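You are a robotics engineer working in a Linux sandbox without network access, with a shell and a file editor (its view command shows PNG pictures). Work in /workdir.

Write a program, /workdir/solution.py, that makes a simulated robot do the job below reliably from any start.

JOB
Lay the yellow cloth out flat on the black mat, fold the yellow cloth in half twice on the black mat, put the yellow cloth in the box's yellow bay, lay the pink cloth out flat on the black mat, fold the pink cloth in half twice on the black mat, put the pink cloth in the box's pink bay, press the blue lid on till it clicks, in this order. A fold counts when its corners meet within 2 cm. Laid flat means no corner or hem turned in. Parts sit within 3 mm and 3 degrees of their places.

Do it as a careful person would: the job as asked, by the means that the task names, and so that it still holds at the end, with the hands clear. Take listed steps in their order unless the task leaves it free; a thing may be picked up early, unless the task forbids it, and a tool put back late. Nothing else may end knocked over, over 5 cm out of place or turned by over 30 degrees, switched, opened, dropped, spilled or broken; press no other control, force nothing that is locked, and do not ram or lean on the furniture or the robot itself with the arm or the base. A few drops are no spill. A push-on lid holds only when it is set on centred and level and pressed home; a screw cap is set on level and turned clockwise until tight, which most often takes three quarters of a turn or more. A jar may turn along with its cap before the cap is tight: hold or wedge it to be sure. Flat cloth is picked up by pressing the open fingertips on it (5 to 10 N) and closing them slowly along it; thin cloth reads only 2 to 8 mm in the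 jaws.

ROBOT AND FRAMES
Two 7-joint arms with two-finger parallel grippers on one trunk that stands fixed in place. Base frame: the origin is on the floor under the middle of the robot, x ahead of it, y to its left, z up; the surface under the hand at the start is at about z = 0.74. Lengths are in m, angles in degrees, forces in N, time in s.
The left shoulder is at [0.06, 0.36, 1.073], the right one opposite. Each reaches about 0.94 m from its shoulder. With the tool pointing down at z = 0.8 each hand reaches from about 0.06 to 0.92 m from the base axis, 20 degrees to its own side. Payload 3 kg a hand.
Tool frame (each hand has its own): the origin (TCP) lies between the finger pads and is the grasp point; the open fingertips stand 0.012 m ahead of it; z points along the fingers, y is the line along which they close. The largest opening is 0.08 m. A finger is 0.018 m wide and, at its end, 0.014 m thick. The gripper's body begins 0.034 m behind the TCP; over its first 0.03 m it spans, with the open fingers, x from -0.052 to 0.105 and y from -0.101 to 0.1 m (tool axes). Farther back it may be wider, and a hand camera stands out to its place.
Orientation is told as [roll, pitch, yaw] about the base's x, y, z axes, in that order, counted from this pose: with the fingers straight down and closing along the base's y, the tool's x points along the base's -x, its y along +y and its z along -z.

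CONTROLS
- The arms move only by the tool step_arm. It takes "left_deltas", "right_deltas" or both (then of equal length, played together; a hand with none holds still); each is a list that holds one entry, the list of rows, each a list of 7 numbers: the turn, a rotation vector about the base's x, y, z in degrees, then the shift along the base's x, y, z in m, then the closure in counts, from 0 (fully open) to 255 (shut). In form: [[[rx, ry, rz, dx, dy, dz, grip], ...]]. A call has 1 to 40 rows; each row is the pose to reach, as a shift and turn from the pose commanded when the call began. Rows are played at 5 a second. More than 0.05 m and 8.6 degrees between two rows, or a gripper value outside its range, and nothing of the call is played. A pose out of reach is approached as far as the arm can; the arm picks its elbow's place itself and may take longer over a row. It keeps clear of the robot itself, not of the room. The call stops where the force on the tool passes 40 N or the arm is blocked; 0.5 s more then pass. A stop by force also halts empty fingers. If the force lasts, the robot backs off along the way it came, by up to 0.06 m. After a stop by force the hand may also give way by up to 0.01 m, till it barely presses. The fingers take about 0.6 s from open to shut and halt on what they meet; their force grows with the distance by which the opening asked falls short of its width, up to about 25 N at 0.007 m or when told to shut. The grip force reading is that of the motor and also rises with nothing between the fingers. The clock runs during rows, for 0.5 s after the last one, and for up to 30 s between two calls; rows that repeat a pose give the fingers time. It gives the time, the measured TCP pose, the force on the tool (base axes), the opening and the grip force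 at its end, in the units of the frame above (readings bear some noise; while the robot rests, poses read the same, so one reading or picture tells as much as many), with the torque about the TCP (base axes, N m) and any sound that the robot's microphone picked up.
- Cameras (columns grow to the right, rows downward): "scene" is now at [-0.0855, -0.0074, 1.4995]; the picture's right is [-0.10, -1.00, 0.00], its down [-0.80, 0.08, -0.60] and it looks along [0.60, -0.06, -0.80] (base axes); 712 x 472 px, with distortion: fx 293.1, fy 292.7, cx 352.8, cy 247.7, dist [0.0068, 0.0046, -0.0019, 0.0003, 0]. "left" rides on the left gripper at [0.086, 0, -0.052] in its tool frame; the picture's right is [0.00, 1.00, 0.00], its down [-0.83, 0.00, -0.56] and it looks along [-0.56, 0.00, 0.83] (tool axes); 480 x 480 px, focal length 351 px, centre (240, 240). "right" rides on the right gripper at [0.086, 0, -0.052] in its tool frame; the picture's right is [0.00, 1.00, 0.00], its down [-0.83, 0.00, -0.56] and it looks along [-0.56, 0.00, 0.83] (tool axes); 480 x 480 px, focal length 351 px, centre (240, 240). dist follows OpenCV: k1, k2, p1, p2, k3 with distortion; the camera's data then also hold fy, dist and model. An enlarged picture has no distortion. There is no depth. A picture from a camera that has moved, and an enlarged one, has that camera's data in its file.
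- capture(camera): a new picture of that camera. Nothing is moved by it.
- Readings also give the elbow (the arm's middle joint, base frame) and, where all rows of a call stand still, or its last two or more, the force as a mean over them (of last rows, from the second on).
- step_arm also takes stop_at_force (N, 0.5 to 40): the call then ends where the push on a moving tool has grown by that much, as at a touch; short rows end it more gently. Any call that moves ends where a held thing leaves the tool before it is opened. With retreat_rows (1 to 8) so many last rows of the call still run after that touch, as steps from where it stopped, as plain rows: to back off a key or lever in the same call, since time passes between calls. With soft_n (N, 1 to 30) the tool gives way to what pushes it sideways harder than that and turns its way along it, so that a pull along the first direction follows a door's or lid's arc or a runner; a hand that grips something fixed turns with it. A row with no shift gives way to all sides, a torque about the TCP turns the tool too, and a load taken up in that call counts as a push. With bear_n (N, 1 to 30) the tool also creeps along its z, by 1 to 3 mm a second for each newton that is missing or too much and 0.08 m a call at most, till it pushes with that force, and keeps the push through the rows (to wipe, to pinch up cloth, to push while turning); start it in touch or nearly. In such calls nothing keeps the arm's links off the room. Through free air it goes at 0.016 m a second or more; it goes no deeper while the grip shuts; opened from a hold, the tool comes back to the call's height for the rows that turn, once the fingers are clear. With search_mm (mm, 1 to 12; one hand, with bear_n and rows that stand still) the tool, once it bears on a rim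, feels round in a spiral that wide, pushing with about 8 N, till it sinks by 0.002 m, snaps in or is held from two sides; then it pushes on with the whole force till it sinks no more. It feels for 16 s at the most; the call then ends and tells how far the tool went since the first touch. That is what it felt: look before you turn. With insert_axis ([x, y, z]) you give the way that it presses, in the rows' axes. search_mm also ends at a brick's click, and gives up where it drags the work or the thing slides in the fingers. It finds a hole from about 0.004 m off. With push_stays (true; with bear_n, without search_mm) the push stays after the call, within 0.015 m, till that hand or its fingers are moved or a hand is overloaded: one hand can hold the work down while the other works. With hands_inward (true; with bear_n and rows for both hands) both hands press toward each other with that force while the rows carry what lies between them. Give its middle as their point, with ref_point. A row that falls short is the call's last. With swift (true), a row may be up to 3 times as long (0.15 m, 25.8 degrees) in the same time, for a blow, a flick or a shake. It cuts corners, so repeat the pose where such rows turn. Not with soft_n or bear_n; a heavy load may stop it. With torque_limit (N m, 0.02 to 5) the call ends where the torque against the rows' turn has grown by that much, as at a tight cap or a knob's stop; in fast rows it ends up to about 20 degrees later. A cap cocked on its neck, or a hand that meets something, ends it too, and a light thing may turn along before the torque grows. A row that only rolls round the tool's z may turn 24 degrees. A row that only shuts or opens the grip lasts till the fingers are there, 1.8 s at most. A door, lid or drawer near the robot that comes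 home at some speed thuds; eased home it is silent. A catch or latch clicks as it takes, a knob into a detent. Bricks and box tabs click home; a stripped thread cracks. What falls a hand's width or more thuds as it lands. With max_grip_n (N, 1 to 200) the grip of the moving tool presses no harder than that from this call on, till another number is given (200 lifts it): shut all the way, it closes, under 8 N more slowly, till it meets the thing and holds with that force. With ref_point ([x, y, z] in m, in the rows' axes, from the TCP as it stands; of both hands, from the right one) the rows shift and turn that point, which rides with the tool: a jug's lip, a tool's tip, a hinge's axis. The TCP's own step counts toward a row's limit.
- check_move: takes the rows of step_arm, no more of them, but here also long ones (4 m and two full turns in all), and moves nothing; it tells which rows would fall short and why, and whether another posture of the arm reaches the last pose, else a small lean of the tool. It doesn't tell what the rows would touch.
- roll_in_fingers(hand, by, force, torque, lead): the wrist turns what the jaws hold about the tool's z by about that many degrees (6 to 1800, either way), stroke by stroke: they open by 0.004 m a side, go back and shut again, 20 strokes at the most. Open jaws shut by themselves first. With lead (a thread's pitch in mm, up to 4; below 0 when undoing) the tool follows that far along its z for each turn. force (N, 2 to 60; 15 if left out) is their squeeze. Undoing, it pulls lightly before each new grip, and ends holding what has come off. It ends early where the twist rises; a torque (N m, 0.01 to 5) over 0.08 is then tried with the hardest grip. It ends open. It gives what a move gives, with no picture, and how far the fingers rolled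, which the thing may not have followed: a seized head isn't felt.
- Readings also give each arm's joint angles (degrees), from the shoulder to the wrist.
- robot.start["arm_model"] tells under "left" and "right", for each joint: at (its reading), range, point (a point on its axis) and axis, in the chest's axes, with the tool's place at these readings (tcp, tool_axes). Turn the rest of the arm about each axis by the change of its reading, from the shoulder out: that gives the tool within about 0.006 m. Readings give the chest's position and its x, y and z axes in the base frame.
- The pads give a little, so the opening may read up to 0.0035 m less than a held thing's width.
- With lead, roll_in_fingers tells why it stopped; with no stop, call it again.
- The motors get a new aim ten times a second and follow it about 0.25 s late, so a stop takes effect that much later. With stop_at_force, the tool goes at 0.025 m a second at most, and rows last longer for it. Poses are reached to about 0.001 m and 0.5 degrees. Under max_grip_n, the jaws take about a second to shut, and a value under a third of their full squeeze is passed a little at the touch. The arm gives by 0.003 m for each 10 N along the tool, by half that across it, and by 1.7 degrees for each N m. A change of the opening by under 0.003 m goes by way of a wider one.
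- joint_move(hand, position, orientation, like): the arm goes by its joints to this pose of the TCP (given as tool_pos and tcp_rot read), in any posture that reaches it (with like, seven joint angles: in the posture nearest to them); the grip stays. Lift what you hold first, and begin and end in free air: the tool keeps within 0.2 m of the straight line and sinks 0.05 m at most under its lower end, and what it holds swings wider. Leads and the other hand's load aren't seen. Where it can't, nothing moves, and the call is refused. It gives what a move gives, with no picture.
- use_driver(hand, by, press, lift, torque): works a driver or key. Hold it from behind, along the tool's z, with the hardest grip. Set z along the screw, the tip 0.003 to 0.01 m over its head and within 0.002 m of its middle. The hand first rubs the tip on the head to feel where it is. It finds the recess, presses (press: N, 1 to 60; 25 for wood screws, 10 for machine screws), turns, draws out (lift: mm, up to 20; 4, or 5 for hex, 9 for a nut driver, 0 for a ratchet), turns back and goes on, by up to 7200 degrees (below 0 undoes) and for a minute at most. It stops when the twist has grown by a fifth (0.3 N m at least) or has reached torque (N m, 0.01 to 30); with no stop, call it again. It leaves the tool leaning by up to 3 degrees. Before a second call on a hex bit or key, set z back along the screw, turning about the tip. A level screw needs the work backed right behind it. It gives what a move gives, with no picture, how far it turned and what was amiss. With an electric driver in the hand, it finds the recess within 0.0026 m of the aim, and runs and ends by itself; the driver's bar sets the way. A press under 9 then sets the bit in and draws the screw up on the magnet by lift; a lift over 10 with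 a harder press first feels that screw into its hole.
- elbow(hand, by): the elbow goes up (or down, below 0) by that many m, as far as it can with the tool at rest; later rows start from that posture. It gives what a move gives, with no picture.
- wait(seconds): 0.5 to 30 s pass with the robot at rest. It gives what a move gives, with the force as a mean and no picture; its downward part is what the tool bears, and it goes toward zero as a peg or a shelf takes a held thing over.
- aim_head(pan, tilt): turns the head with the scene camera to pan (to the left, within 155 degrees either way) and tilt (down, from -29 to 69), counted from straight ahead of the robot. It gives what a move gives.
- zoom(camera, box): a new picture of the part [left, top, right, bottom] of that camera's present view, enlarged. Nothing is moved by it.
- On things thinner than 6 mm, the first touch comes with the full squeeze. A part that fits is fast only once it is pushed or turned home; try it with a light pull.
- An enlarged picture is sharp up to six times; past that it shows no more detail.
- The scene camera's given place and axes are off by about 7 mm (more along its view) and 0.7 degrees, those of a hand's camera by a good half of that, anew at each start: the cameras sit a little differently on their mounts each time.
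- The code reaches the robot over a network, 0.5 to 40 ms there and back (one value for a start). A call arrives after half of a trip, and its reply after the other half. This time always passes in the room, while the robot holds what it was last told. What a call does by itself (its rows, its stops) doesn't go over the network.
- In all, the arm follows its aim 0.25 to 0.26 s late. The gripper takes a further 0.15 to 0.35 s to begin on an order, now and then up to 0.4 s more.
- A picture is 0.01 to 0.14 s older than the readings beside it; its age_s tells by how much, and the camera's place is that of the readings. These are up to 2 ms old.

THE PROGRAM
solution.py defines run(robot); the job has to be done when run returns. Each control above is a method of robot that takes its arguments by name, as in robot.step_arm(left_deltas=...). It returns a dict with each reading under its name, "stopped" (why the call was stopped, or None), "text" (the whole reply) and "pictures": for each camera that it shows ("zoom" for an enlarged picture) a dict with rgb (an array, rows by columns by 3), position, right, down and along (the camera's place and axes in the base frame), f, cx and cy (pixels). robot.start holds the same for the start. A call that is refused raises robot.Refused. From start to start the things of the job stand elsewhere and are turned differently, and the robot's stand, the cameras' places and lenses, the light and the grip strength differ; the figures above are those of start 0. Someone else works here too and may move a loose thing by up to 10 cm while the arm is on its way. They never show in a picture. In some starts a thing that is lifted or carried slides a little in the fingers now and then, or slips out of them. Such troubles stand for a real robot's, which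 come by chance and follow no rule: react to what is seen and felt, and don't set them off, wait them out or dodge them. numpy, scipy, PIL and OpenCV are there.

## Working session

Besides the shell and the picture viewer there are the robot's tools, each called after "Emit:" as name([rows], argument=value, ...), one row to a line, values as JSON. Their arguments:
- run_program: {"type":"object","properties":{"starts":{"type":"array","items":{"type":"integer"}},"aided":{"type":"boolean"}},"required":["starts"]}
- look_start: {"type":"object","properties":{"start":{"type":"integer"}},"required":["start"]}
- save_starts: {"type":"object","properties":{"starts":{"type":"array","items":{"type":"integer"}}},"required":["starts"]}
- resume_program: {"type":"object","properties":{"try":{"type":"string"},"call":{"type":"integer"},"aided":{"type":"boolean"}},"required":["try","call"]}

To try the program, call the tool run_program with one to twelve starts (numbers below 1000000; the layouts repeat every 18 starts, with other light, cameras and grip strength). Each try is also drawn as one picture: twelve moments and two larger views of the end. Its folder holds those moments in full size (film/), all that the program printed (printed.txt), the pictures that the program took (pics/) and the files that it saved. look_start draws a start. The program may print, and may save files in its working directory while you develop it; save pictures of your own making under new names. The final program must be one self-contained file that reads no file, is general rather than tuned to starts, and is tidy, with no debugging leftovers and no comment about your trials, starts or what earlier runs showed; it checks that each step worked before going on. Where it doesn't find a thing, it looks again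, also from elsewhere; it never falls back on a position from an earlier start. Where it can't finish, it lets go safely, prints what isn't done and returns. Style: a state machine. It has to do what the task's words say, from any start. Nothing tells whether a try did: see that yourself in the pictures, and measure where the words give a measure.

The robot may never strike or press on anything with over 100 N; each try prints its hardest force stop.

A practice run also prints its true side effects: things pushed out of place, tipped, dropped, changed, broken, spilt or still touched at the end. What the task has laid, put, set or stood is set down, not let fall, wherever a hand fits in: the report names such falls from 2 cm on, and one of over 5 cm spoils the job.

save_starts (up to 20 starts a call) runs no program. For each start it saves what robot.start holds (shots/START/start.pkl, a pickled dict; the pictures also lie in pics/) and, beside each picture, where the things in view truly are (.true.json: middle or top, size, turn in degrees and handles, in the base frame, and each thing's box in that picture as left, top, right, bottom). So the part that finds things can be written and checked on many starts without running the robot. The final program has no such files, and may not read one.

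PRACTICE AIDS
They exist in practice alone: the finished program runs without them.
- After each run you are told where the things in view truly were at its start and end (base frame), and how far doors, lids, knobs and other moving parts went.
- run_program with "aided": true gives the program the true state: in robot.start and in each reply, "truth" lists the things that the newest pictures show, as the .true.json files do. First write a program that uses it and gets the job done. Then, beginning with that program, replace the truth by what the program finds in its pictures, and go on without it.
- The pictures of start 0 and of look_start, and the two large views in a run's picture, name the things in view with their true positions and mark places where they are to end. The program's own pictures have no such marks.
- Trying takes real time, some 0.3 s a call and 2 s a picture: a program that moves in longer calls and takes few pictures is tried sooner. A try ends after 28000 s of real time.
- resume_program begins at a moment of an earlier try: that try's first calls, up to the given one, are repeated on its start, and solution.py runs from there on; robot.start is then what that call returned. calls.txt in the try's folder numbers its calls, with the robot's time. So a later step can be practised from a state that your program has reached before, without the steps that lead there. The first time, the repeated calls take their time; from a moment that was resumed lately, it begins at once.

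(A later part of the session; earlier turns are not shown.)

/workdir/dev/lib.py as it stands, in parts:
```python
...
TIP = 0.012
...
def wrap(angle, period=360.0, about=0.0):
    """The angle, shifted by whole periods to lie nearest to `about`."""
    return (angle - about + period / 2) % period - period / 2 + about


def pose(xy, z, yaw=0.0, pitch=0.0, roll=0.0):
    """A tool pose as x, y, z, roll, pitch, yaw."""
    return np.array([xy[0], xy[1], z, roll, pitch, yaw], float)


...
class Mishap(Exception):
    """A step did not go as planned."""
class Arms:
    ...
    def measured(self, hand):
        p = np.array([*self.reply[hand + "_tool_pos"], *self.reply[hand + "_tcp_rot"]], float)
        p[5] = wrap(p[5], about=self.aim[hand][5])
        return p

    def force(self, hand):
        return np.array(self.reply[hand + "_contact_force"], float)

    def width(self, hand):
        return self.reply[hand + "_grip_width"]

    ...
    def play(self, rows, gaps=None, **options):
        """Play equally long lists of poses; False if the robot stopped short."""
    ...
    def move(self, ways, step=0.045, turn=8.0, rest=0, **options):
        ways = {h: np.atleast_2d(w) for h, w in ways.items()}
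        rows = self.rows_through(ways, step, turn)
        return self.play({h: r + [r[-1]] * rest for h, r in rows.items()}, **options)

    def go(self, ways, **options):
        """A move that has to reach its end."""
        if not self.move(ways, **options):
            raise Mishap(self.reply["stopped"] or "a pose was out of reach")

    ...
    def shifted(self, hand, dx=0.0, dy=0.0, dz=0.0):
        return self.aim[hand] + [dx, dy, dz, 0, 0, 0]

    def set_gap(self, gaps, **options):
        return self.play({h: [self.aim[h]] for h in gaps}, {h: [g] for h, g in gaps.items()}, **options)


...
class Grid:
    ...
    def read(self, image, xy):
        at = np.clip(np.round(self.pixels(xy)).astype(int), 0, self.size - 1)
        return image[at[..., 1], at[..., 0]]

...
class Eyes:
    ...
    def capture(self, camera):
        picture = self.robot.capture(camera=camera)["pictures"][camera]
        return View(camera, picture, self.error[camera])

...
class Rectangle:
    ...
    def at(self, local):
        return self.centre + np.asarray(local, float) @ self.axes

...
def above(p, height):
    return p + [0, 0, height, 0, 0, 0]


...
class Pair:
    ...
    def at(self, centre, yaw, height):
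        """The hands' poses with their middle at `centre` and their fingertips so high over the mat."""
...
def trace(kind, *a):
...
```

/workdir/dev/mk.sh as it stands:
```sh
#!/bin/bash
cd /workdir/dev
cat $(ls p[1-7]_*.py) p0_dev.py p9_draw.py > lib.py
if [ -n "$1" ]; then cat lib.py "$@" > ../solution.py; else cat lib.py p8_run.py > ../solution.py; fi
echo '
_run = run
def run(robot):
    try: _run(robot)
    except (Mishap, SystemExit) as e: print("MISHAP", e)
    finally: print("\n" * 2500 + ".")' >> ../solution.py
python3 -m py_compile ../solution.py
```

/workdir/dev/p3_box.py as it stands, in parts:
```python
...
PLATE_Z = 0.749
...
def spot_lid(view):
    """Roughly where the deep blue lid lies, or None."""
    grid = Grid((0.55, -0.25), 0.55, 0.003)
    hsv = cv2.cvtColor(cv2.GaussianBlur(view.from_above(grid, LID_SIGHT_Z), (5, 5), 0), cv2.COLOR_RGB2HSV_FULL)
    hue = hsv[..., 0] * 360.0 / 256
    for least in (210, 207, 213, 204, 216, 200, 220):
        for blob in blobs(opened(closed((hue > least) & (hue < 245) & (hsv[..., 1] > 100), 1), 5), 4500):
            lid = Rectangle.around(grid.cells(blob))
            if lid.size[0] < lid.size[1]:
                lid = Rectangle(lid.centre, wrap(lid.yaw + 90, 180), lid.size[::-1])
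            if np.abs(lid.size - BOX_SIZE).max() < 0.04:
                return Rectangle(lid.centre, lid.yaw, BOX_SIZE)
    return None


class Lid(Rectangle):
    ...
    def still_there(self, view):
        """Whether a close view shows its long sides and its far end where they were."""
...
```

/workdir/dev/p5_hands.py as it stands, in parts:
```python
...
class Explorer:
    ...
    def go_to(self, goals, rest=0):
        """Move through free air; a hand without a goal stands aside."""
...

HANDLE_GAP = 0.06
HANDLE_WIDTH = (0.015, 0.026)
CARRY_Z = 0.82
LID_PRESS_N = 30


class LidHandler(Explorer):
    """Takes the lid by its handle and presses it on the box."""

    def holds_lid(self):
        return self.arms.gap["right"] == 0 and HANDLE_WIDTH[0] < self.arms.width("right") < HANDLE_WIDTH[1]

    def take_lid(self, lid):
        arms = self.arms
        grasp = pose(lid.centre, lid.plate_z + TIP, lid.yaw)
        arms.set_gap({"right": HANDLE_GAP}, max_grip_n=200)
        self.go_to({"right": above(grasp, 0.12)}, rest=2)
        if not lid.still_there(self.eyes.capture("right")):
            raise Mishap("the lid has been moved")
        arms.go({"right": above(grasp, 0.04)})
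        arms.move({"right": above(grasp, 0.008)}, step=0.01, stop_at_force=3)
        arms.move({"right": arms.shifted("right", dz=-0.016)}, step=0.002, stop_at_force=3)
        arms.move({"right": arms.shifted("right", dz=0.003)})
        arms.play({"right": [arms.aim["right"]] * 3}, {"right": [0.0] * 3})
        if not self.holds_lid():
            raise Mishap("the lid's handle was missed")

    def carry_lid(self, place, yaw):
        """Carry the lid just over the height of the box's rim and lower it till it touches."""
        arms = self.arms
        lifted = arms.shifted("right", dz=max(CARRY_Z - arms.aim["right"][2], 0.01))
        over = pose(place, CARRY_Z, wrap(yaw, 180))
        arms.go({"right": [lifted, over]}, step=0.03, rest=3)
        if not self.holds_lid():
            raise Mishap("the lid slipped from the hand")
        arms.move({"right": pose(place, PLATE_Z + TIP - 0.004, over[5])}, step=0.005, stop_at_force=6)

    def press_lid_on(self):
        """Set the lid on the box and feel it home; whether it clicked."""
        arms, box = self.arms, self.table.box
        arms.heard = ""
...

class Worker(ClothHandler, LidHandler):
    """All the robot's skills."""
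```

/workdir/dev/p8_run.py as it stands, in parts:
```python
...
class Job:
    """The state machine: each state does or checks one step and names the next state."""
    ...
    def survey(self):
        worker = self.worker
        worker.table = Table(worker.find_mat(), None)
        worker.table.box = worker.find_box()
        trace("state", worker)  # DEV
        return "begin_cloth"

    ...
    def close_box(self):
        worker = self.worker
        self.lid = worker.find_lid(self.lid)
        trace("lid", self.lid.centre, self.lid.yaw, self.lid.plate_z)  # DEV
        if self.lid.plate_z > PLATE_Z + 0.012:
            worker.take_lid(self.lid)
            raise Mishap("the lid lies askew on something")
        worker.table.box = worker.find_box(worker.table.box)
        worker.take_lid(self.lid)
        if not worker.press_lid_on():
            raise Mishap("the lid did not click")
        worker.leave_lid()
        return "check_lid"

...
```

```bash
cd /workdir/dev; cat p4_plan.py; cat e49.py; cat e50.py; cat xt.py; cat xh.py; cat log.sh show.sh last.sh; ls ../runs | tail -20
```

```text
# ---------------------------------------------------------------- where the hands can go

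PINCH_Z = MAT_Z + TIP
FULL_STRETCH = 0.712
OWN_SIDE = 0.22
TRAIL = 0.26
SLIDE_LEAN = 15
TRAILER = 0.08
STOW_HEIGHTS = ((-0.22, 0.015), (-0.17, 0.035), (-0.12, 0.07), (-0.06, 0.07), (-0.015, 0.06), (0.022, 0.045), (0.04, 0.028))
BODY = np.array([[x, y, -0.045] for x in (-0.05, 0.0, 0.032) for y in np.linspace(-0.098, 0.098, 15)]
                + [[x, y, -0.045] for x in np.linspace(0.04, 0.105, 5) for y in (-0.018, 0.018)])


def leaned(p, toward, degrees):
    """The pose with its fingers tipped toward a level direction, about the tool point."""
    lean = Rotation.from_rotvec(np.array([toward[1], -toward[0], 0.0]) * degrees, degrees=True)
    angles = (lean * Rotation.from_euler("xyz", p[3:], degrees=True)).as_euler("xyz", degrees=True)
    return np.array([*p[:3], angles[0], angles[1], wrap(angles[2], about=p[5])])


def trailing(xy, yaw, forward, lean):
    """A pose on the mat whose fingers trail behind the hand, so that they slide forward without digging in."""
    return leaned(pose(xy, PINCH_Z + 0.014 * math.sin(math.radians(lean)), yaw), -forward, lean)


def above(p, height):
    return p + [0, 0, height, 0, 0, 0]


def drawn_back(p, distance):
    """The pose, moved back along its fingers."""
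    return np.array([*placed(p, [0, 0, -distance]), *p[3:]])


def within_reach(hand, p):
    """The pose, tipped outward as far as the arm needs to get there."""
    outward = unit(p[:2] - SHOULDER[hand][:2])
    for degrees in range(0, 40, 3):
        tipped = leaned(p, outward, degrees)
        if stretch_of_arm(hand, tipped) < FULL_STRETCH - 0.015:
            break
    return tipped


def can_reach(hand, p):
    turn = SIDE[hand] * (p[5] - heading(p[:2] - SHOULDER[hand][:2]))
    return -195 < turn < 105 and 0.24 < stretch_of_arm(hand, p) < FULL_STRETCH


def vantage(hand, eye, target, yaw=0.0):
    """The pose that aims the hand's camera at a target from `eye`, or from as near to there as the arm gets."""
    back = np.append(unit(SHOULDER[hand][:2] - eye[:2]), 0.0)
    for distance in np.arange(0, 0.3, 0.01):
        p = aimed(eye + back * distance, target, yaw)
        if stretch_of_arm(hand, p) < FULL_STRETCH - 0.015:
            break
    return p


def placed(p, points):
    """Points given in the tool's frame, in the base frame."""
    return p[:3] + np.asarray(points) @ tool_axes(p).T


def nearest(a, b):
    return float(np.linalg.norm(a[:, None] - b[None], axis=2).min())


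def hands_clear(poses):
    """Whether the two grippers, wrists and forearms stay apart at these poses."""
    def forearm(hand):
        wrist = placed(poses[hand], [0, 0, -0.2])[:2]
        return wrist + np.linspace(0, 0.3, 12)[:, None] * unit(SHOULDER[hand][:2] - wrist)

    return (nearest(*(placed(poses[h], BODY)[:, :2] for h in HANDS)) > 0.014
            and nearest(*map(forearm, HANDS)) > 0.15)


def stages_clear(stages, count=6):
    """Whether both hands can pass from each stage (a pose for each hand) to the next."""
    return all(hands_clear({h: a[h] + (b[h] - a[h]) * share for h in HANDS})
               for a, b in zip(stages, stages[1:]) for share in np.linspace(0, 1, count + 1)[1:])


def ways_of(stages):
    return {h: [stage[h] for stage in stages] for h in stages[0]}


def parked(hand):
    return pose((0.45, SIDE[hand] * 0.48), 1.08)


def route(now, goals):
    """Stages that take the hands to their goals without their meeting."""
    def spaced(poses, gap):
        line = unit(poses["left"][:2] - poses["right"][:2])
        return {h: within_reach(h, pose(p[:2] + SIDE[h] * gap * unit(line + [0, 1]), max(p[2], 0.9), p[5]))
                for h, p in poses.items()}

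    for stages in ([], [spaced(goals, 0.06)], [spaced(now, 0.06)], [spaced(now, 0.07), spaced(goals, 0.07)]):
        if stages_clear([now, *stages, goals], 10):
            return [*stages, goals]
    return [spaced(now, 0.14), spaced(goals, 0.14), goals]


class Pair:
    """Both hands holding a cloth between them; each is turned by its own angle from facing the other."""

    def __init__(self, grips):
        line = grips["left"].xy - grips["right"].xy
        self.grips = grips
        self.centre = (grips["left"].xy + grips["right"].xy) / 2
        self.yaw = wrap(heading(line) - 90)
        self.span = float(np.linalg.norm(line))
        self.turns = {h: 0.0 for h in HANDS}

    def at(self, centre, yaw, height):
        """The hands' poses with their middle at `centre` and their fingertips so high over the mat."""
        poses = {}
        for h in HANDS:
            out = SIDE[h] * direction(yaw + 90)
            p = pose(centre + out * self.span / 2, PINCH_Z + height, yaw - SIDE[h] * 90 + self.turns[h])
            poses[h] = within_reach(h, p) if height > 0 else p
        return poses

    def pinches(self):
        return self.at(self.centre, self.yaw, 0.0)

    def swing(self, centre, yaw, heights):
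        """Stages that carry the cloth from where it was pinched to a new place and heading."""
        count = max(2, math.ceil(abs(yaw - self.yaw) / 20))
        return [self.at(self.centre + (centre - self.centre) * k, self.yaw + (yaw - self.yaw) * k,
                        np.interp(k, [0, 0.5], heights)) for k in np.linspace(0, 1, count + 1)]


class Table:
    """What stands on the table, and the moves that it leaves room for."""

    def __init__(self, mat, box):
        self.mat, self.box = mat, box
        self.clutter = np.zeros((0, 2))

    def has_room(self, hand, p, gap):
        """Whether the hand reaches this low pose and keeps off the box and other things."""
        half = gap / 2 + 0.028
        fingers = placed(p, [[x, y, 0] for x in (-0.012, 0.012) for y in np.linspace(-half, half, 5)])[:, :2]
        body = placed(p, BODY + [0, 0, 0.011])
        low = body[body[:, 2] < RIM_Z + 0.005, :2]
        return (can_reach(hand, p) and self.box.outside(np.vstack([fingers, low])).min() > 0.008
                and (not len(self.clutter) or nearest(fingers, self.clutter) > 0.004))

    def suits(self, poses):
        """Whether both hands, shut, have room at these low poses."""
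        return hands_clear(poses) and all(self.has_room(h, poses[h], 0.0) for h in HANDS)

    def plan_trail(self, hand, yaw, out):
        """Where one hand, which holds a tip that points `out`, trails the cloth across the mat: (cost, hang, laid)."""
        options = []
        for course, shift in itertools.product((50, 230, 130, 310), (0.0, 0.025, 0.05)):
            way = direction(course)
            middle = self.mat.centre + shift * unit(SHOULDER[hand][:2] - self.mat.centre)
            last_yaw = wrap(yaw + course - heading(out), about=-SIDE[hand] * 45)
            laid = pose(middle + 0.135 * way, PINCH_Z + 0.006, last_yaw)
            hang = within_reach(hand, pose(middle - 0.225 * way, 1.09, last_yaw))
            if (self.has_room(hand, laid, OPEN / 2) and can_reach(hand, hang)
                    and all(SIDE[hand] * p[1] > -OWN_SIDE for p in (hang, laid))):
                options.append((shift * 5 + 0.3 * (course % 180 > 90) + abs(last_yaw - yaw) / 600, hang, laid))
        return min(options, key=lambda option: option[0], default=None)

    def plan_drag(self, sight, tip):
        """The hand and the grip with which to lift the cloth by a tip."""
        options = []
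        for hand, swerve, flip in itertools.product(HANDS, (0, -25, 25, -50, 50), (0, 180)):
            yaw = wrap(heading(tip.out) + flip + swerve, about=-SIDE[hand] * 45)
            grip = SIDE[hand] * tip.xy[1] > -OWN_SIDE and sight.grip_at(tip, yaw)
            if grip and self.has_room(hand, pose(grip.xy, PINCH_Z, yaw), grip.gap):
                trail = self.plan_trail(hand, yaw, tip.out)
                if trail:
                    options.append((grip.cost + trail[0] + abs(yaw) / 600, hand, grip))
        return min(options, key=lambda option: option[0])[1:] if options else None

    def landing_for(self, pair, way):
        """Where the pair ends when it trails the cloth along the mat, toward (-1) or away from (1) the robot."""
        left = max(pair.span - 0.24, 0.0) / 2
        for lead in np.arange(0.12 if pair.span < 0.25 else 0.05, 0.03, -0.015):
            end = self.mat.at([way * lead, left])
            if all(self.has_room(h, p, PINCH_GAP) for h, p in
                   pair.at(end + way * direction(self.mat.yaw) * 0.012, self.mat.yaw, 0.0).items()):
                return end
        return None

    def plan_slide(self, sight, a, b):
        """Both hands press on the corners a and b and draw the cloth along: (first poses, last poses), or None."""
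        along = unit(b.xy - a.xy)
        forward = -perp(along)
        spots = [a.xy + 0.015 * along - 0.02 * forward, b.xy - 0.015 * along - 0.02 * forward]
        course = wrap(self.mat.yaw, 90, heading(forward))
        middle = (spots[0] + spots[1]) / 2
        ahead, aside = direction(course), direction(course + 90)
        room = CLOTH_SIZE / 2 - 0.008 - (middle - self.mat.centre) @ ahead
        lengths = np.arange(np.clip(room, 0.03, 0.1), 0.015, -0.01)
        for lean, length in sorted(itertools.product((SLIDE_LEAN, 8, 0), lengths), key=lambda c: -c[0] - 400 * c[1]):
            drift = np.clip((self.mat.centre - middle) @ aside, -length / 3, length / 3)
            turn = np.clip(course - heading(forward), -length * 200, length * 200)
            reach = direction(heading(along) + turn) * (dist(*spots) / 2 + 0.003)
            ends = [middle + ahead * length + aside * drift + sense * reach for sense in (-1, 1)]
            for order in ((0, 1), (1, 0)):
                yaw = wrap(heading(spots[order[0]] - spots[order[1]]) - 90)
                first, last = ({h: trailing(places[k], yaw + turned - SIDE[h] * 90, forward, lean)
                                for h, k in zip(HANDS, order)} for places, turned in ((spots, 0), (ends, turn)))
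                if abs(yaw) < 100 and self.suits(first) and self.suits(last):
                    return first, last
        return None

    def plan_stroke(self, ear, along, inward):
        """One hand holds a hem down while the other strokes it out over the ear: (first poses, last poses), or None."""
        pin = ear.corner + 0.225 * along + 0.015 * inward
        start, end = (ear.corner + a * along + b * inward for a, b in ((0.05, 0.015), (-0.004, 0.009)))
        for lean, (stroker, holder) in itertools.product((SLIDE_LEAN, 8, 0), (HANDS, HANDS[::-1])):
            yaw = wrap(heading(-SIDE[stroker] * along) - 90)
            first, last = ({stroker: trailing(place, yaw - SIDE[stroker] * 90, -along, lean),
                            holder: pose(pin, PINCH_Z, yaw - SIDE[holder] * 90)} for place in (start, end))
            if abs(yaw) < 100 and self.suits(first) and self.suits(last):
                return first, last
        return None

    def plan_parting(self, place, axis, shift, gap):
        """The hand and pose with which the shut fingers press on a place and part along an axis, or None."""
        options = []
        for hand, flip in itertools.product(HANDS, (90, -90)):
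            p = pose(place, PINCH_Z + 0.002, wrap(heading(axis) + flip, about=-SIDE[hand] * 45))
            if SIDE[hand] * place[1] > -OWN_SIDE and self.has_room(hand, p + [*shift, 0, 0, 0, 0], gap):
                options.append((dist(place, SHOULDER[hand][:2]) + abs(p[5]) / 300, hand, p))
        return min(options, key=lambda option: option[0])[1:] if options else None

    def plan_spread(self, sight, a, b):
        """Both hands lift the cloth by two tips and lay it down stretched: (cost, pair, way)."""
        best = None
        for tips in (dict(zip(HANDS, (a, b))), dict(zip(HANDS, (b, a)))):
            yaw = wrap(heading(tips["left"].xy - tips["right"].xy) - 90)
            if abs(yaw) > 100:
                continue
            way = 1.0 if direction(yaw) @ (a.xy - sight.centre) > 0 else -1.0
            choices = {h: [] for h in HANDS}
            for h, turn in itertools.product(HANDS, (0, -20, 20, -40, 40, -65, 65, -90, 90)):
                grip_yaw = yaw - SIDE[h] * 90 + turn
                grip = sight.grip_at(tips[h], grip_yaw)
                if grip and self.has_room(h, pose(grip.xy, PINCH_Z, grip_yaw), grip.gap):
                    choices[h].append((grip.cost + math.sqrt(abs(turn) / 120), grip))
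            for left, right in sorted(itertools.product(*choices.values()), key=lambda c: c[0][0] + c[1][0]):
                cost = left[0] + right[0] + abs(yaw) / 100
                if best and cost >= best[0]:
                    break
                pair = Pair({"left": left[1], "right": right[1]})
                pair.turns = {h: pair.grips[h].yaw - pair.yaw + SIDE[h] * 90 for h in HANDS}
                end = self.landing_for(pair, way) if hands_clear(pair.pinches()) else None
                if end is not None:
                    hang = end - TRAIL * way * direction(self.mat.yaw)
                    stages = pair.swing(hang, self.mat.yaw, (0.1, 0.27))
                    if stages_clear(stages, 1) and all(can_reach(h, s[h]) for s in stages for h in HANDS):
                        best = (cost, pair, way)
        return best

    def plan_stow(self, held, out, colour):
        """Poses that tow a packet, held by its side that faces `out`, squarely over the box's wall into its bay."""
        bay, course = bay_of(self.box, colour), -self.box.axes[1]
        course = course * np.sign(course @ (bay.centre - self.mat.centre))
        tail, facing, poses = held[:2] - TRAILER * out, heading(out), []
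        while not poses or along < STOW_HEIGHTS[-1][0]:
            target = bay.centre + course * ((tail - bay.centre) @ course + 0.045)
            swerve = wrap(heading(target - tail) - facing)
            facing += np.clip(swerve, -8, 8)
            tail = tail + direction(facing) * np.interp(abs(swerve), [8, 30], [0.015, 0.003])
            place = tail + TRAILER * direction(facing)
            along = (place - bay.centre) @ course
            place = place - course * max(along - STOW_HEIGHTS[-1][0], 0.0)
            poses.append(pose(place, FLOOR_Z + TIP + np.interp(along, *zip(*STOW_HEIGHTS)), held[5] + facing - heading(out)))
        return poses + [poses[-1] + [*(0.003 * course), -0.016, 0, 0, 0]]
def run(robot):
    job = Job(robot); w = job.worker; job.survey(); arms = w.arms
    lid = w.find_lid(); print("LID", lid.centre, lid.yaw, lid.plate_z, "BOX", w.table.box.centre, w.table.box.yaw)
    w.take_lid(lid); box = w.table.box
    lifted = arms.shifted("right", dz=max(CARRY_Z - arms.aim["right"][2], 0.01)); over = pose(box.centre, CARRY_Z, wrap(box.yaw, 180))
    arms.go({"right": [lifted, over]}, step=0.03, rest=3)
    print("OVER", arms.measured("right"))
    arms.move({"right": pose(box.centre, PLATE_Z + TIP - 0.004, over[5])}, step=0.005, stop_at_force=6)
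    print(arms.measured("right"), arms.reply["right_moment"])
    for n in (8, 15, 30):
        arms.play({"right": [arms.aim["right"]] * 4}, bear_n=n); print(n, arms.measured("right"), arms.reply["right_moment"], arms.heard)
    w.leave_lid(); job.check_lid()
def run(robot):
    job, w = resume(robot, S4, []); arms = w.arms; k = variant(); h = "right"
    home = arms.aim[h].copy()
    def rep(n): m = arms.measured(h); print("@", n, "d(%.1f %.1f) depth %.1f" % (*(1000 * (m - home)[:2]), 1000 * (0.8053 - m[2])), m[3:].round(1), arms.force(h).round(), arms.reply["right_moment"], arms.heard, "t", arms.reply["time_s"])
    def lower():
        arms.move({h: arms.shifted(h, dz=-0.014)}, step=0.002, stop_at_force=3.5)
        return 0.8053 - arms.measured(h)[2]
    for off in [[(0.003, 0, 0), (0.002, 0.002, 0), (-0.002, -0.002, 0.3), (-0.003, 0.001, -0.4)], [(0.002, -0.001, 0.5), (0, 0.002, -0.3), (-0.002, 0, 0.3), (0, 0, 0)]][k]:
        p = home + [off[0], off[1], 0, 0, 0, off[2]]; print("@ ----", off)
        for dy, dyaw in [(y, a) for a in (0, 0.4, -0.4) for y in (0, 1.2, -1.2, 2.4, -2.4)]:
            q = p + [0, dy / 1000, 0, 0, 0, dyaw]; q[2] = 0.8085
            arms.move({h: [arms.shifted(h, dz=0.8085 - arms.aim[h][2]), q]}); depth = lower(); rep((dy, dyaw))
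            if depth > 0.0016: break
        for dx in (-0.003, 0.006, -0.007, 0.008):
            if depth > 0.0046 or depth < 0.0016: break
            m = arms.measured(h); up = m + [0, 0, 0.0018, 0, 0, 0]
            arms.move({h: [up, up + [dx, 0, 0, 0, 0, 0]]}, step=0.002); rep("  moved %s" % dx); depth = lower(); rep("  low")
        if depth > 0.0046: home[:2] = arms.measured(h)[:2]; home[5] = arms.measured(h)[5]
        else: break
    for n in (10, 15, 20, 25, 30):
        arms.play({h: [arms.aim[h]] * 4}, bear_n=n); rep(n)
        if arms.heard: break
    w.leave_lid()

S1 = {'error': {'scene': [0.00363, -0.00203, -0.00473, 0.00492, -0.01028, -0.00313], 'left': [0.00041, 0.00279, 0.00433, -0.00357, -0.00256, 0.0067], 'right': [-0.00196, 0.0035, -0.00182, -0.00126, 0.0037, -0.00985]}, 'mat': [0.544, 0.0705, 0.31], 'box': [0.555, -0.205, 0.0]}
S0 = {'error': {'scene': [-0.0063, -0.00619, -0.00329, 0.01815, 0.00926, 0.01978], 'left': [-0.00043, -0.00214, 0.00124, -0.00494, -0.00038, -0.00154], 'right': [-0.0039, -0.0004, 0.00313, -0.00106, 0.00121, 0.0051]}, 'mat': [0.4454, 0.0194, -0.48], 'box': [0.455, -0.254, -0.49]}
S4 = {'error': {'scene': [0.00132, -0.00994, -0.00424, -0.0001, -0.00843, -0.00048], 'left': [0.00081, 0.00146, -6e-05, -0.00612, 0.00415, -0.00239], 'right': [-0.00317, -0.0028, 0.00219, 0.00191, 0.00336, 0.0007]}, 'mat': [0.6454, 0.069, 0.14], 'box': [0.655, -0.2058, 0.13]}
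_W = [0]
def resume(robot, state, cloths):
    job = Job(robot); w = job.worker
    w.eyes.error = {k: np.array(v) for k, v in state["error"].items()}
    w.table = Table(Rectangle(state["mat"][:2], state["mat"][2], (MAT_SIZE, MAT_SIZE)), Rectangle(state["box"][:2], state["box"][2], BOX_SIZE))
    job.cloths = list(cloths)
    return job, w
def own(w, h, n=""):
    _W[0] += 1; _write("%02d_w%02d%s" % (_N[0], _W[0], n), w.eyes.capture(h).rgb)
def near_view(w, target, z=0.76, half=0.1):
    if not hasattr(w, "scene"): w.scene = w.eyes.capture("scene")
    _W[0] += 1; _write("%02d_w%02d" % (_N[0], _W[0]), w.eyes.zoom_on(w.scene, with_height(Rectangle(target, 0, (2 * half, 2 * half)).corners(), z)).rgb)
def side_view(w, c, az, h="left", elev=25, d=0.2, half=0.075, z=0.748):
    eye = np.array([*(c + direction(az) * d * math.cos(math.radians(elev))), z + d * math.sin(math.radians(elev))])
    w.pictures_from({h: aimed(eye, [*c, z], wrap(az + 180, 360, -SIDE[h] * 45))})
    v = w.eyes.capture(h); v = w.eyes.zoom_on(v, with_height(np.array([c + perp(direction(az)) * half, c - perp(direction(az)) * half]), z))
    _W[0] += 1; _write("%02d_w%02d" % (_N[0], _W[0]), v.rgb[::-1, ::-1][120:360])
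def tips_pic(w, n=""):
    _W[0] += 1; _write("%02d_w%02d%s" % (_N[0], _W[0], n), w.eyes.zoom("left", [150, 270, 330, 450]).rgb[:330])
def land(w, job, lean=22, back=0.10, tilt=0, views=True):
    arms = w.arms
    pair = Pair({h: Grip(arms.aim[h][:2]) for h in HANDS}, lean=lean)
    half = CLOTH_SIZE / 2; yaw = SECOND_FOLD_YAW; forward = direction(yaw); centre = w.table.mat.centre + [0.01, 0.0]
    w.carry([pair.at(pair.centre, pair.yaw, half + 0.015)], step=0.03); own(w, "left"); print("hang", [arms.width(h) for h in HANDS])
    start = centre - forward * (half / 2 + back)
    w.carry(pair.swing(start, yaw, (half + 0.015,) * 2)[1:], rest=3)
    w.carry([{h: leaned(p, -forward, tilt) for h, p in pair.at(centre + forward * (half / 2 - a), yaw, z).items()} for a, z in ((0.055, 0.03), (0.02, 0.018), (0.006, 0.008))], step=0.025)
    own(w, "left")
    arms.set_gap({h: 0.03 for h in HANDS}); own(w, "left")
    arms.move({h: [arms.shifted(h, *(forward * 0.012), 0.012), arms.shifted(h, *(forward * 0.02), 0.08)] for h in HANDS})
    s = job.look(); trace("shape", "packet", s); print("call", w.arms.reply["time_s"])
    r = Rectangle.around(s.edge, SECOND_FOLD_YAW)
    if views: side_view(w, r.at([0, 0.06]), 45)
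S22 = {'error': {'scene': [0.00276, -0.00661, 0.00235, 0.00537, -0.01363, -0.00023], 'left': [-0.00129, -0.00264, -0.00228, 0.00718, 0.00467, 0.0002], 'right': [0.00151, 0.00296, 0.00188, -0.00629, 0.0021, 0.00442]}, 'mat': [0.6464, 0.0703, -0.04], 'box': [0.6562, -0.2044, -0.02]}
S18 = {'error': {'scene': [0.00395, -0.00605, 0.00611, 0.0057, 0.00589, 0.00324], 'left': [0.00132, -0.00105, -0.00889, -0.00033, -0.00198, 0.00732], 'right': [-0.00033, 0.00215, 0.00392, -0.00254, 0.00328, 0.00505]}, 'mat': [0.4444, 0.0204, -0.15], 'box': [0.4543, -0.2541, -0.18]}
def variant():
    k = int(open("/workdir/dev/variant.txt").read()); open("/workdir/dev/variant.txt", "w").write(str(k + 1)); print("VARIANT", k); return k
def wide_pic(w):
    _O[0] += 1; cv2.imwrite("%02d_own%02d.jpg" % (_N[0], _O[0]), w.eyes.zoom("left", [90, 170, 390, 470]).rgb[60:400, :, ::-1])
def see_hem(w, colour, hem, inward):
    yaw = wrap(heading(inward), about=-90)
    whole = w.pictures_from({"left": aimed([*(hem - inward * 0.04), MAT_Z + 0.17], [*hem, MAT_Z], yaw)})[0]
    close = w.eyes.zoom_on(whole, with_height(Rectangle(hem, yaw, (0.06, 0.09)).corners(), MAT_Z))
    upper, square, bared = bared_hem(close, colour, hem, inward); print("bared %.4f" % bared, round(wrap(heading(square) - yaw), 1))
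    return upper, square, bared
def hem_pose(upper, square, back, lean):
    return leaned(pose(upper - square * back, PINCH_Z + 0.008 * math.sin(math.radians(lean)), wrap(heading(square), about=-90)), square, lean)
def hem_trial(w, p, gap, push, strokes, grip=200, undo=True):
    arms = w.arms; h = "left"
    arms.set_gap({h: gap}, max_grip_n=200)
    if arms.aim[h][2] > 0.83: w.go_to({h: above(p, 0.075)})
    w.set_fingertips({h: rolled(p, strokes[0][0])}, push)
    roll = strokes[0][0]
    for r, g in strokes:
        if r != roll:
            arms.play({h: [rolled(arms.aim[h], r - roll)] * 3}, bear_n=push); roll = r
        lv = lever(w, h)
        for _ in range(3):
            if arms.play({h: [arms.aim[h]]}, {h: [g]}, bear_n=push, max_grip_n=grip): break
        print("  stroke", r, g, "lever %.3f" % lv, "w", arms.width(h), arms.force(h).round()); wide_pic(w)
    arms.move({h: arms.shifted(h, dz=0.015)}, rest=2); print("  lifted", arms.width(h)); wide_pic(w)
    if undo:
        arms.move({h: above(p, 0.005)}); w.touch_down([h])
        for _ in range(3):
            if arms.play({h: [arms.aim[h]]}, {h: [gap]}, bear_n=5, max_grip_n=200): break
        arms.move({h: drawn_back(arms.aim[h], 0.03)}); wide_pic(w)
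def strip_frame(job):
    sight = job.look(); hem, spine = sight.side_middles(FIRST_FOLD_YAW - 90); inward = unit(spine - hem)
    return hem - BEND_ALLOWANCE * perp(inward), inward
def ear_pic(job, c0, n=""):
    s = job.look(); c, depth = s.missing_corner(); print("EAR", n, c.round(3), round(depth, 4), is_flat(s))
    c0 = min(s.rectangle.corners(), key=lambda q: dist(q, c0)); out = unit(c0 - s.centre); _W[0] += 1
    _write("%02d_w%02d%s" % (_N[0], _W[0], n), s.views[1].from_above(Grid(c0 - out * 0.06, 0.07, 0.0004), MAT_Z + 0.003))
    return s, c, depth, unit(c - s.centre)
def rub(w, h, a, b, push=4, lean=0, turn=0):
    go = unit(b - a); yaw = wrap(heading(go) + turn, 180, -SIDE[h] * 45)
    w.slide(*({h: trailing(p, yaw, go, lean)} for p in (a, b)), push=push)
def lever(w, h):
    y = tool_axes(w.arms.aim[h])[:2, 1]
    return -float(np.array(w.arms.reply[h + "_moment"])[:2] @ perp(y)) / max(w.arms.force(h)[2], 1)
def watch(w, centre, az=50, d=0.26, elev=28):
    eye = np.array([*(centre + direction(az) * d * math.cos(math.radians(elev))), MAT_Z + d * math.sin(math.radians(elev))])
    return aimed(eye, [*centre, MAT_Z + 0.02], wrap(az + 180, 360, -45))
def snap(w, n="", x=(0, 480), y=(170, 350)):
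    _W[0] += 1; _write("%02d_w%02d%s" % (_N[0], _W[0], n), w.eyes.capture("left").rgb[::-1, ::-1][y[0]:y[1], x[0]:x[1]])
def scoop2(w, point, out, yaw, reach, lean, push=6, clear=0.007, h="right"):
    arms, gap = w.arms, reach + clear
    p = leaned(pose(point + out * (clear - gap / 2), PINCH_Z + 0.002, yaw), -out, lean)
    w.set_jaws({h: gap}); w.go_to({h: above(p, 0.07)}); w.set_fingertips({h: p}, push)
    start = arms.aim[h]; print("lever %.0f z %.4f" % (1000 * lever(w, h), start[2]), arms.force(h).round(), end=" ")
    for _ in range(3):
        gaps = [g for g in np.linspace(gap, 0, 7)[1:] if g < arms.width(h) - 0.002] or [0.0]
        rows = [start + [*(-out * (gap - g) / 2), 0, 0, 0, 0] for g in gaps]
        if arms.play({h: rows}, {h: gaps}, bear_n=push, max_grip_n=2 * CLOTH_GRIP_N): break
    arms.play({h: [arms.aim[h]] * 2}); print("scooped", arms.width(h))
#!/bin/bash
grep -v '^   \. \|^saved\|RESTORE\|^ *\.$\|^ *$\|^spot\|^calib\|^outline\|^span\|^lifted\|^widths+\|^lies_at' $1/printed.txt | sed -E 's/STATE flatten [0-9]+ t/F/; s/STATE //; s/ +area 0\.0([0-9]{3}) \[([0-9. ]+)\] yaw.*fill ([0-9.]+) at.*/a\1/; s/flat\? stray, sides, skew/f?/; s/widths/w/; s/0\.00?//g' | cut -c1-${2:-70} | tr '\n' ';' | tr -s ' ' | cut -c1-${3:-5000}; echo
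grep 'STOP\|out of reach' $1/printed.txt | grep -v 'as much as\|has grown\|passed its limit at [1-6] N\|passed its limit at 1.5' | sed 's/the readings are.*//; s/approached as far as the arm can//; s/g[0-9]* //g; s/stopped in//; s/the force on the tool passed its limit//' | cut -c1-230 | head -${4:-6}
#!/bin/bash
# show.sh cols h [dir] [exclude regex]
d=${3:-$(ls -d ../runs/* | tail -1)}; echo $d; ./log.sh $d; python3 mont.py $1 $2 $(ls -tr $d/*.jpg | grep -v "${4:-_hem}"); date
#!/bin/bash
# last.sh n cols h
rm -f m.png; F=""; for d in $(ls -d ../runs/* | tail -$1); do ./log.sh $d; grep '^ *area' $d/printed.txt | tail -1; F="$F $(ls -tr $d/*.jpg)"; done; python3 mont.py $2 $3 $F; date
096_start1
097_start1
098_start1
099_start1
100_start1
101_start1
102_start1
103_start1
104_start1
105_start1
106_start1
107_start1
108_start1
109_start0
109_start4
110_start4
111_start4
112_start4
113_start4
114_start4
```

```bash
cd /workdir/dev; mkdir -p old/v6; cp p*.py old/v6/
python3 - <<'E'
import re
s=open('p5_hands.py').read()
a=s.index("HANDLE_GAP = 0.06"); b=s.index("class Worker(")
new='''HANDLE_GAP = 0.06
HANDLE_WIDTH = (0.015, 0.026)
CARRY_Z = 0.82
ON_RIM_Z = 0.8053
PARTLY_SUNK, FULLY_SUNK = 0.0016, 0.0046
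LID_PRESS_N = 30


class LidHandler(Explorer):
    """Takes the lid by its handle and presses it on the box."""

    def holds_lid(self):
        return self.arms.gap["right"] == 0 and HANDLE_WIDTH[0] < self.arms.width("right") < HANDLE_WIDTH[1]

    def take_lid(self, lid):
        arms = self.arms
        grasp = pose(lid.centre, lid.plate_z + TIP, lid.yaw)
        arms.set_gap({"right": HANDLE_GAP}, max_grip_n=200)
        self.go_to({"right": above(grasp, 0.12)}, rest=2)
        if not lid.still_there(self.eyes.capture("right")):
            raise Mishap("the lid has been moved")
        arms.go({"right": above(grasp, 0.04)})
        arms.move({"right": above(grasp, 0.008)}, step=0.01, stop_at_force=3)
        arms.move({"right": arms.shifted("right", dz=-0.016)}, step=0.002, stop_at_force=3)
        if arms.aim["right"][2] > grasp[2] + 0.01:
            raise Mishap("the fingers came down on the lid's handle")
        arms.move({"right": arms.shifted("right", dz=0.003)})
        arms.play({"right": [arms.aim["right"]] * 3}, {"right": [0.0] * 3})
        if not self.holds_lid():
            raise Mishap("the lid's handle was missed")

    def carry_lid(self, way, **options):
        self.arms.move({"right": way}, **options)
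        if not self.holds_lid():
            raise Mishap("the lid slipped from the hand")

    def bring_lid(self, place, yaw):
        """Carry the lid to a place, just over the height of the box's rim."""
        lifted = self.arms.shifted("right", dz=max(CARRY_Z - self.arms.aim["right"][2], 0.01))
        self.carry_lid(lifted, rest=1)
        self.carry_lid(pose(place, CARRY_Z, wrap(yaw, 180)), step=0.03, rest=3)

    def try_seat(self, p, lift):
        """Lift the lid a little, shift it over p and lower it; how far below the rim it comes to rest."""
        arms = self.arms
        lifted = arms.shifted("right", dz=lift)
        self.carry_lid([lifted, pose(p, lifted[2], p[5])], step=0.002)
        self.carry_lid(pose(p, ON_RIM_Z - 0.011, p[5]), step=0.002, stop_at_force=3.5)
        trace("@ seat", 1000 * (p[:2] - self.table.box.centre), p[5], "sunk", 1000 * (ON_RIM_Z - arms.measured("right")[2]), arms.reply["right_moment"], arms.heard)  # DEV
        return ON_RIM_Z - arms.measured("right")[2]

    def seat_lid(self):
        """Feel across the box till the lid's long sides drop in, then along it till both its ends do."""
        arms, box = self.arms, self.table.box
        self.bring_lid(box.centre, box.yaw)
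        self.carry_lid(pose(box.centre, ON_RIM_Z + 0.004, wrap(box.yaw, 180)), step=0.005, stop_at_force=3.5)
        lift = 0.0
        for turn, across in itertools.product((0, 0.4, -0.4), (0, 0.0012, -0.0012, 0.0024, -0.0024)):
            sunk = self.try_seat(pose(box.at([0, across]), 0, wrap(box.yaw + turn, 180)), lift)
            if sunk > PARTLY_SUNK:
                break
            lift = 0.003
        for along in (-0.003, 0.003, -0.005, 0.005):
            if PARTLY_SUNK < sunk < FULLY_SUNK:
                sunk = self.try_seat(pose(box.at([along, across]), 0, wrap(box.yaw + turn, 180)), 0.0018)
        return sunk > PARTLY_SUNK

    def press_home(self):
        """Push the lid down till it clicks; whether it did."""
        arms = self.arms
        for push in (LID_PRESS_N / 2, LID_PRESS_N, LID_PRESS_N):
            if not self.clicked():
                arms.play({"right": [arms.aim["right"]] * 4}, bear_n=push)
                trace("@ press", push, arms.force("right"), "sunk", 1000 * (ON_RIM_Z - arms.measured("right")[2]), arms.heard)  # DEV
        return self.clicked()

    def clicked(self):
        return "snap" in self.arms.heard or "click" in self.arms.heard

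    def leave_lid(self):
        arms = self.arms
        arms.set_gap({"right": HANDLE_GAP})
        arms.move({"right": arms.shifted("right", dz=0.06)})

    def press_on_handle(self):
        """Let the lid settle by itself, and push on its handle with the shut fingers; whether it clicked."""
        arms = self.arms
        self.leave_lid()
        arms.set_gap({"right": 0.0})
        arms.move({"right": arms.shifted("right", dz=-0.05)}, step=0.004, stop_at_force=4)
        return self.press_home()

    def lay_lid_aside(self):
        mat = self.table.mat
        self.bring_lid(mat.centre, self.table.box.yaw)
        self.carry_lid(pose(mat.centre, PLATE_Z + TIP - 0.004, self.arms.aim["right"][5]), step=0.005, stop_at_force=6)
        self.leave_lid()


'''
open('p5_hands.py','w').write(s[:a]+new+s[b:])
s=open('p3_box.py').read()
s=s.replace("(hsv[..., 1] > 100)","(hsv[..., 1] > 60)")
open('p3_box.py','w').write(s)
s=open('p8_run.py').read()
s=s.replace('''        if not worker.press_lid_on():
            raise Mishap("the lid did not click")
        worker.leave_lid()
''','''        worker.arms.heard = ""
        if not worker.seat_lid():
            raise Mishap("the lid found no seat")
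        clicked = worker.press_home() or worker.press_on_handle()
        worker.leave_lid()
        if not clicked:
            raise Mishap("the lid did not click")
''')
open('p8_run.py','w').write(s)
E
cat > e51.py <<'E'
def run(robot):
    job = Job(robot); w = job.worker; job.survey(); job.cloths = []
    job.run("close_box")
E
./mk.sh p8_run.py e51.py
```

```text
(no output)
```

Emit:
run_program(starts=[0,4,1,2])

```text
start 0: the program ran to its end; ended at 52 s after 44 calls; force stops 0; side effects: none; picture: runs/115_start0/film.png
truly, at the start (base frame, m): yellow cloth middle [0.38, 0.386, 0.761]; black mat top [0.445, 0.02, 0.742], turned -90.0 degrees; box's yellow bay top [0.367, -0.255, 0.744], turned -90.0 degrees; pink cloth middle [0.594, 0.35, 0.757]; box's pink bay top [0.542, -0.255, 0.744], turned -90.0 degrees; blue lid middle [0.491, -0.479, 0.757], turned -87.0 degrees; grey wipe box middle [0.455, -0.255, 0.76], turned -90.0 degrees; folded work t-shirt middle [0.475, 0.678, 0.769], turned -89.0 degrees; folded work t-shirt middle [0.471, 0.668, 0.749], turned -91.0 degrees
truly, at the end (base frame, m): yellow cloth middle [0.38, 0.386, 0.761]; black mat top [0.445, 0.02, 0.742], turned -90.0 degrees; box's yellow bay top [0.366, -0.253, 0.744], turned -91.0 degrees; pink cloth middle [0.594, 0.35, 0.757]; box's pink bay top [0.541, -0.256, 0.744], turned -91.0 degrees; blue lid middle [0.454, -0.254, 0.791], turned -91.0 degrees; folded work t-shirt middle [0.475, 0.678, 0.769], turned -89.0 degrees; yellow knob middle [0.465, -0.665, 0.749], turned -160.0 degrees; folded work t-shirt middle [0.471, 0.668, 0.749], turned -91.0 degrees; ring nut middle [0.39, -0.675, 0.744], turned -90.0 degrees; grey wipe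 box middle [0.454, -0.254, 0.76], turned -91.0 degrees; blue knob middle [0.465, -0.717, 0.749], turned -110.0 degrees; ring nut middle [0.39, -0.722, 0.744], turned -90.0 degrees; thumb nut middle [0.325, -0.71, 0.746], turned -90.0 degrees; dimmer board middle [0.565, -0.745, 0.764], turned -86.0 degrees; red knob middle [0.465, -0.769, 0.749], turned -50.0 degrees













































































































































































































































































































































































































































































































































































































































































































































































































































































































































































































































































































































































































































































































































































































































































































































































































































































































































































































































































































































































































































































































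




















































































































































































































































































































































































































































































.

start 4: the program ran to its end; ended at 87 s after 69 calls; force stops 0; side effects: none; picture: runs/115_start4/film.png
truly, at the start (base frame, m): yellow cloth middle [0.571, 0.36, 0.76]; black mat top [0.645, 0.07, 0.742], turned -90.0 degrees; box's yellow bay top [0.567, -0.205, 0.744], turned -90.0 degrees; pink cloth middle [0.795, 0.372, 0.757]; box's pink bay top [0.742, -0.205, 0.744], turned -90.0 degrees; blue lid middle [0.743, -0.412, 0.757], turned -85.0 degrees; grey wipe box middle [0.655, -0.205, 0.76], turned -90.0 degrees
truly, at the end (base frame, m): yellow cloth middle [0.571, 0.36, 0.76]; black mat top [0.645, 0.07, 0.742], turned -90.0 degrees; box's yellow bay top [0.57, -0.206, 0.744], turned -90.0 degrees; pink cloth middle [0.795, 0.372, 0.757]; box's pink bay top [0.745, -0.207, 0.744], turned -90.0 degrees; blue lid middle [0.658, -0.206, 0.791], turned -90.0 degrees; thumb nut middle [0.525, -0.66, 0.746], turned -90.0 degrees; ring nut middle [0.59, -0.625, 0.744], turned -90.0 degrees; ring nut middle [0.59, -0.672, 0.744], turned -90.0 degrees; yellow knob middle [0.665, -0.615, 0.749], turned -160.0 degrees; thumb nut middle [0.525, -0.72, 0.746], turned -90.0 degrees; ring nut middle [0.59, -0.719, 0.744], turned -90.0 degrees; blue knob middle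 [0.665, -0.667, 0.749], turned -110.0 degrees

















































































































































































































































































































































































































































































































































































































































































































































































































































































































































































































































































































































































































































































































































































































































































































































































































































































































































































































































































































































































































































































































































































































































































































































































































































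
















































































































































.

start 1: the program ran to its end; ended at 96 s after 77 calls; force stops 0; side effects: none; picture: runs/115_start1/film.png
truly, at the start (base frame, m): yellow cloth middle [0.449, 0.402, 0.761]; black mat top [0.545, 0.07, 0.742], turned -90.0 degrees; box's yellow bay top [0.467, -0.205, 0.744], turned -90.0 degrees; pink cloth middle [0.72, 0.404, 0.755]; box's pink bay top [0.642, -0.205, 0.744], turned -90.0 degrees; blue lid middle [0.555, -0.412, 0.757], turned -93.0 degrees; grey wipe box middle [0.555, -0.205, 0.76], turned -90.0 degrees; folded work t-shirt middle [0.575, 0.728, 0.769], turned -89.0 degrees; folded work t-shirt middle [0.571, 0.718, 0.749], turned -91.0 degrees
truly, at the end (base frame, m): yellow cloth middle [0.449, 0.402, 0.761]; black mat top [0.545, 0.07, 0.742], turned -90.0 degrees; box's yellow bay top [0.467, -0.205, 0.744], turned -90.0 degrees; pink cloth middle [0.72, 0.404, 0.755]; box's pink bay top [0.642, -0.204, 0.744], turned -90.0 degrees; blue lid middle [0.554, -0.204, 0.791], turned -90.0 degrees; ring nut middle [0.49, -0.625, 0.744], turned -90.0 degrees; yellow knob middle [0.565, -0.615, 0.749], turned -160.0 degrees; thumb nut middle [0.425, -0.66, 0.746], turned -90.0 degrees; ring nut middle [0.49, -0.672, 0.744], turned -90.0 degrees; blue knob middle [0.565, -0.667, 0.749], turned -110.0 degrees; thumb nut middle [0.425, -0.72, 0.746], turned -90.0 degrees; ring nut middle [0.49, -0.719, 0.744], turned -90.0 degrees; folded work t-shirt middle [0.575, 0.728, 0.769], turned -89.0 degrees; red knob middle [0.565, -0.719, 0.749], turned -50.0 degrees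; folded work t-shirt middle [0.571, 0.718, 0.749], turned -91.0 degrees























































































































































































































































































































































































































































































































































































































































































































































































































































































































































































































































































































































































































































































































































































































































































































































































































































































































































































































































































































































































































































































































































































































































































































































































































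










































































































































































.

start 2: the program ran to its end; ended at 589 s after 445 calls; force stops 0; side effects: none; picture: runs/115_start2/film.png
truly, at the start (base frame, m): yellow cloth middle [0.376, 0.338, 0.764]; black mat top [0.495, 0.02, 0.742], turned -90.0 degrees; box's yellow bay top [0.417, -0.255, 0.744], turned -90.0 degrees; pink cloth middle [0.701, 0.33, 0.76]; box's pink bay top [0.592, -0.255, 0.744], turned -90.0 degrees; blue lid middle [0.597, -0.468, 0.757], turned -94.0 degrees; grey wipe box middle [0.505, -0.255, 0.76], turned -90.0 degrees
truly, at the end (base frame, m): yellow cloth middle [0.376, 0.338, 0.764]; black mat top [0.495, 0.02, 0.742], turned -90.0 degrees; box's yellow bay top [0.417, -0.255, 0.744], turned -90.0 degrees; pink cloth middle [0.701, 0.33, 0.76]; box's pink bay top [0.592, -0.255, 0.744], turned -90.0 degrees; blue lid middle [0.496, 0.019, 0.759], turned -89.0 degrees; grey wipe box middle [0.505, -0.255, 0.76], turned -90.0 degrees; folded work t-shirt middle [0.525, 0.678, 0.769], turned -89.0 degrees; folded work t-shirt middle [0.521, 0.668, 0.749], turned -91.0 degrees



















































































































































































































































































































































































































































































































































































































































































































































































































































































































































































































































































































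














































































































































































































































































































































































































































































































































































































































































































































































































































































































































































































































































































































































































































































































































































































































































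.
```

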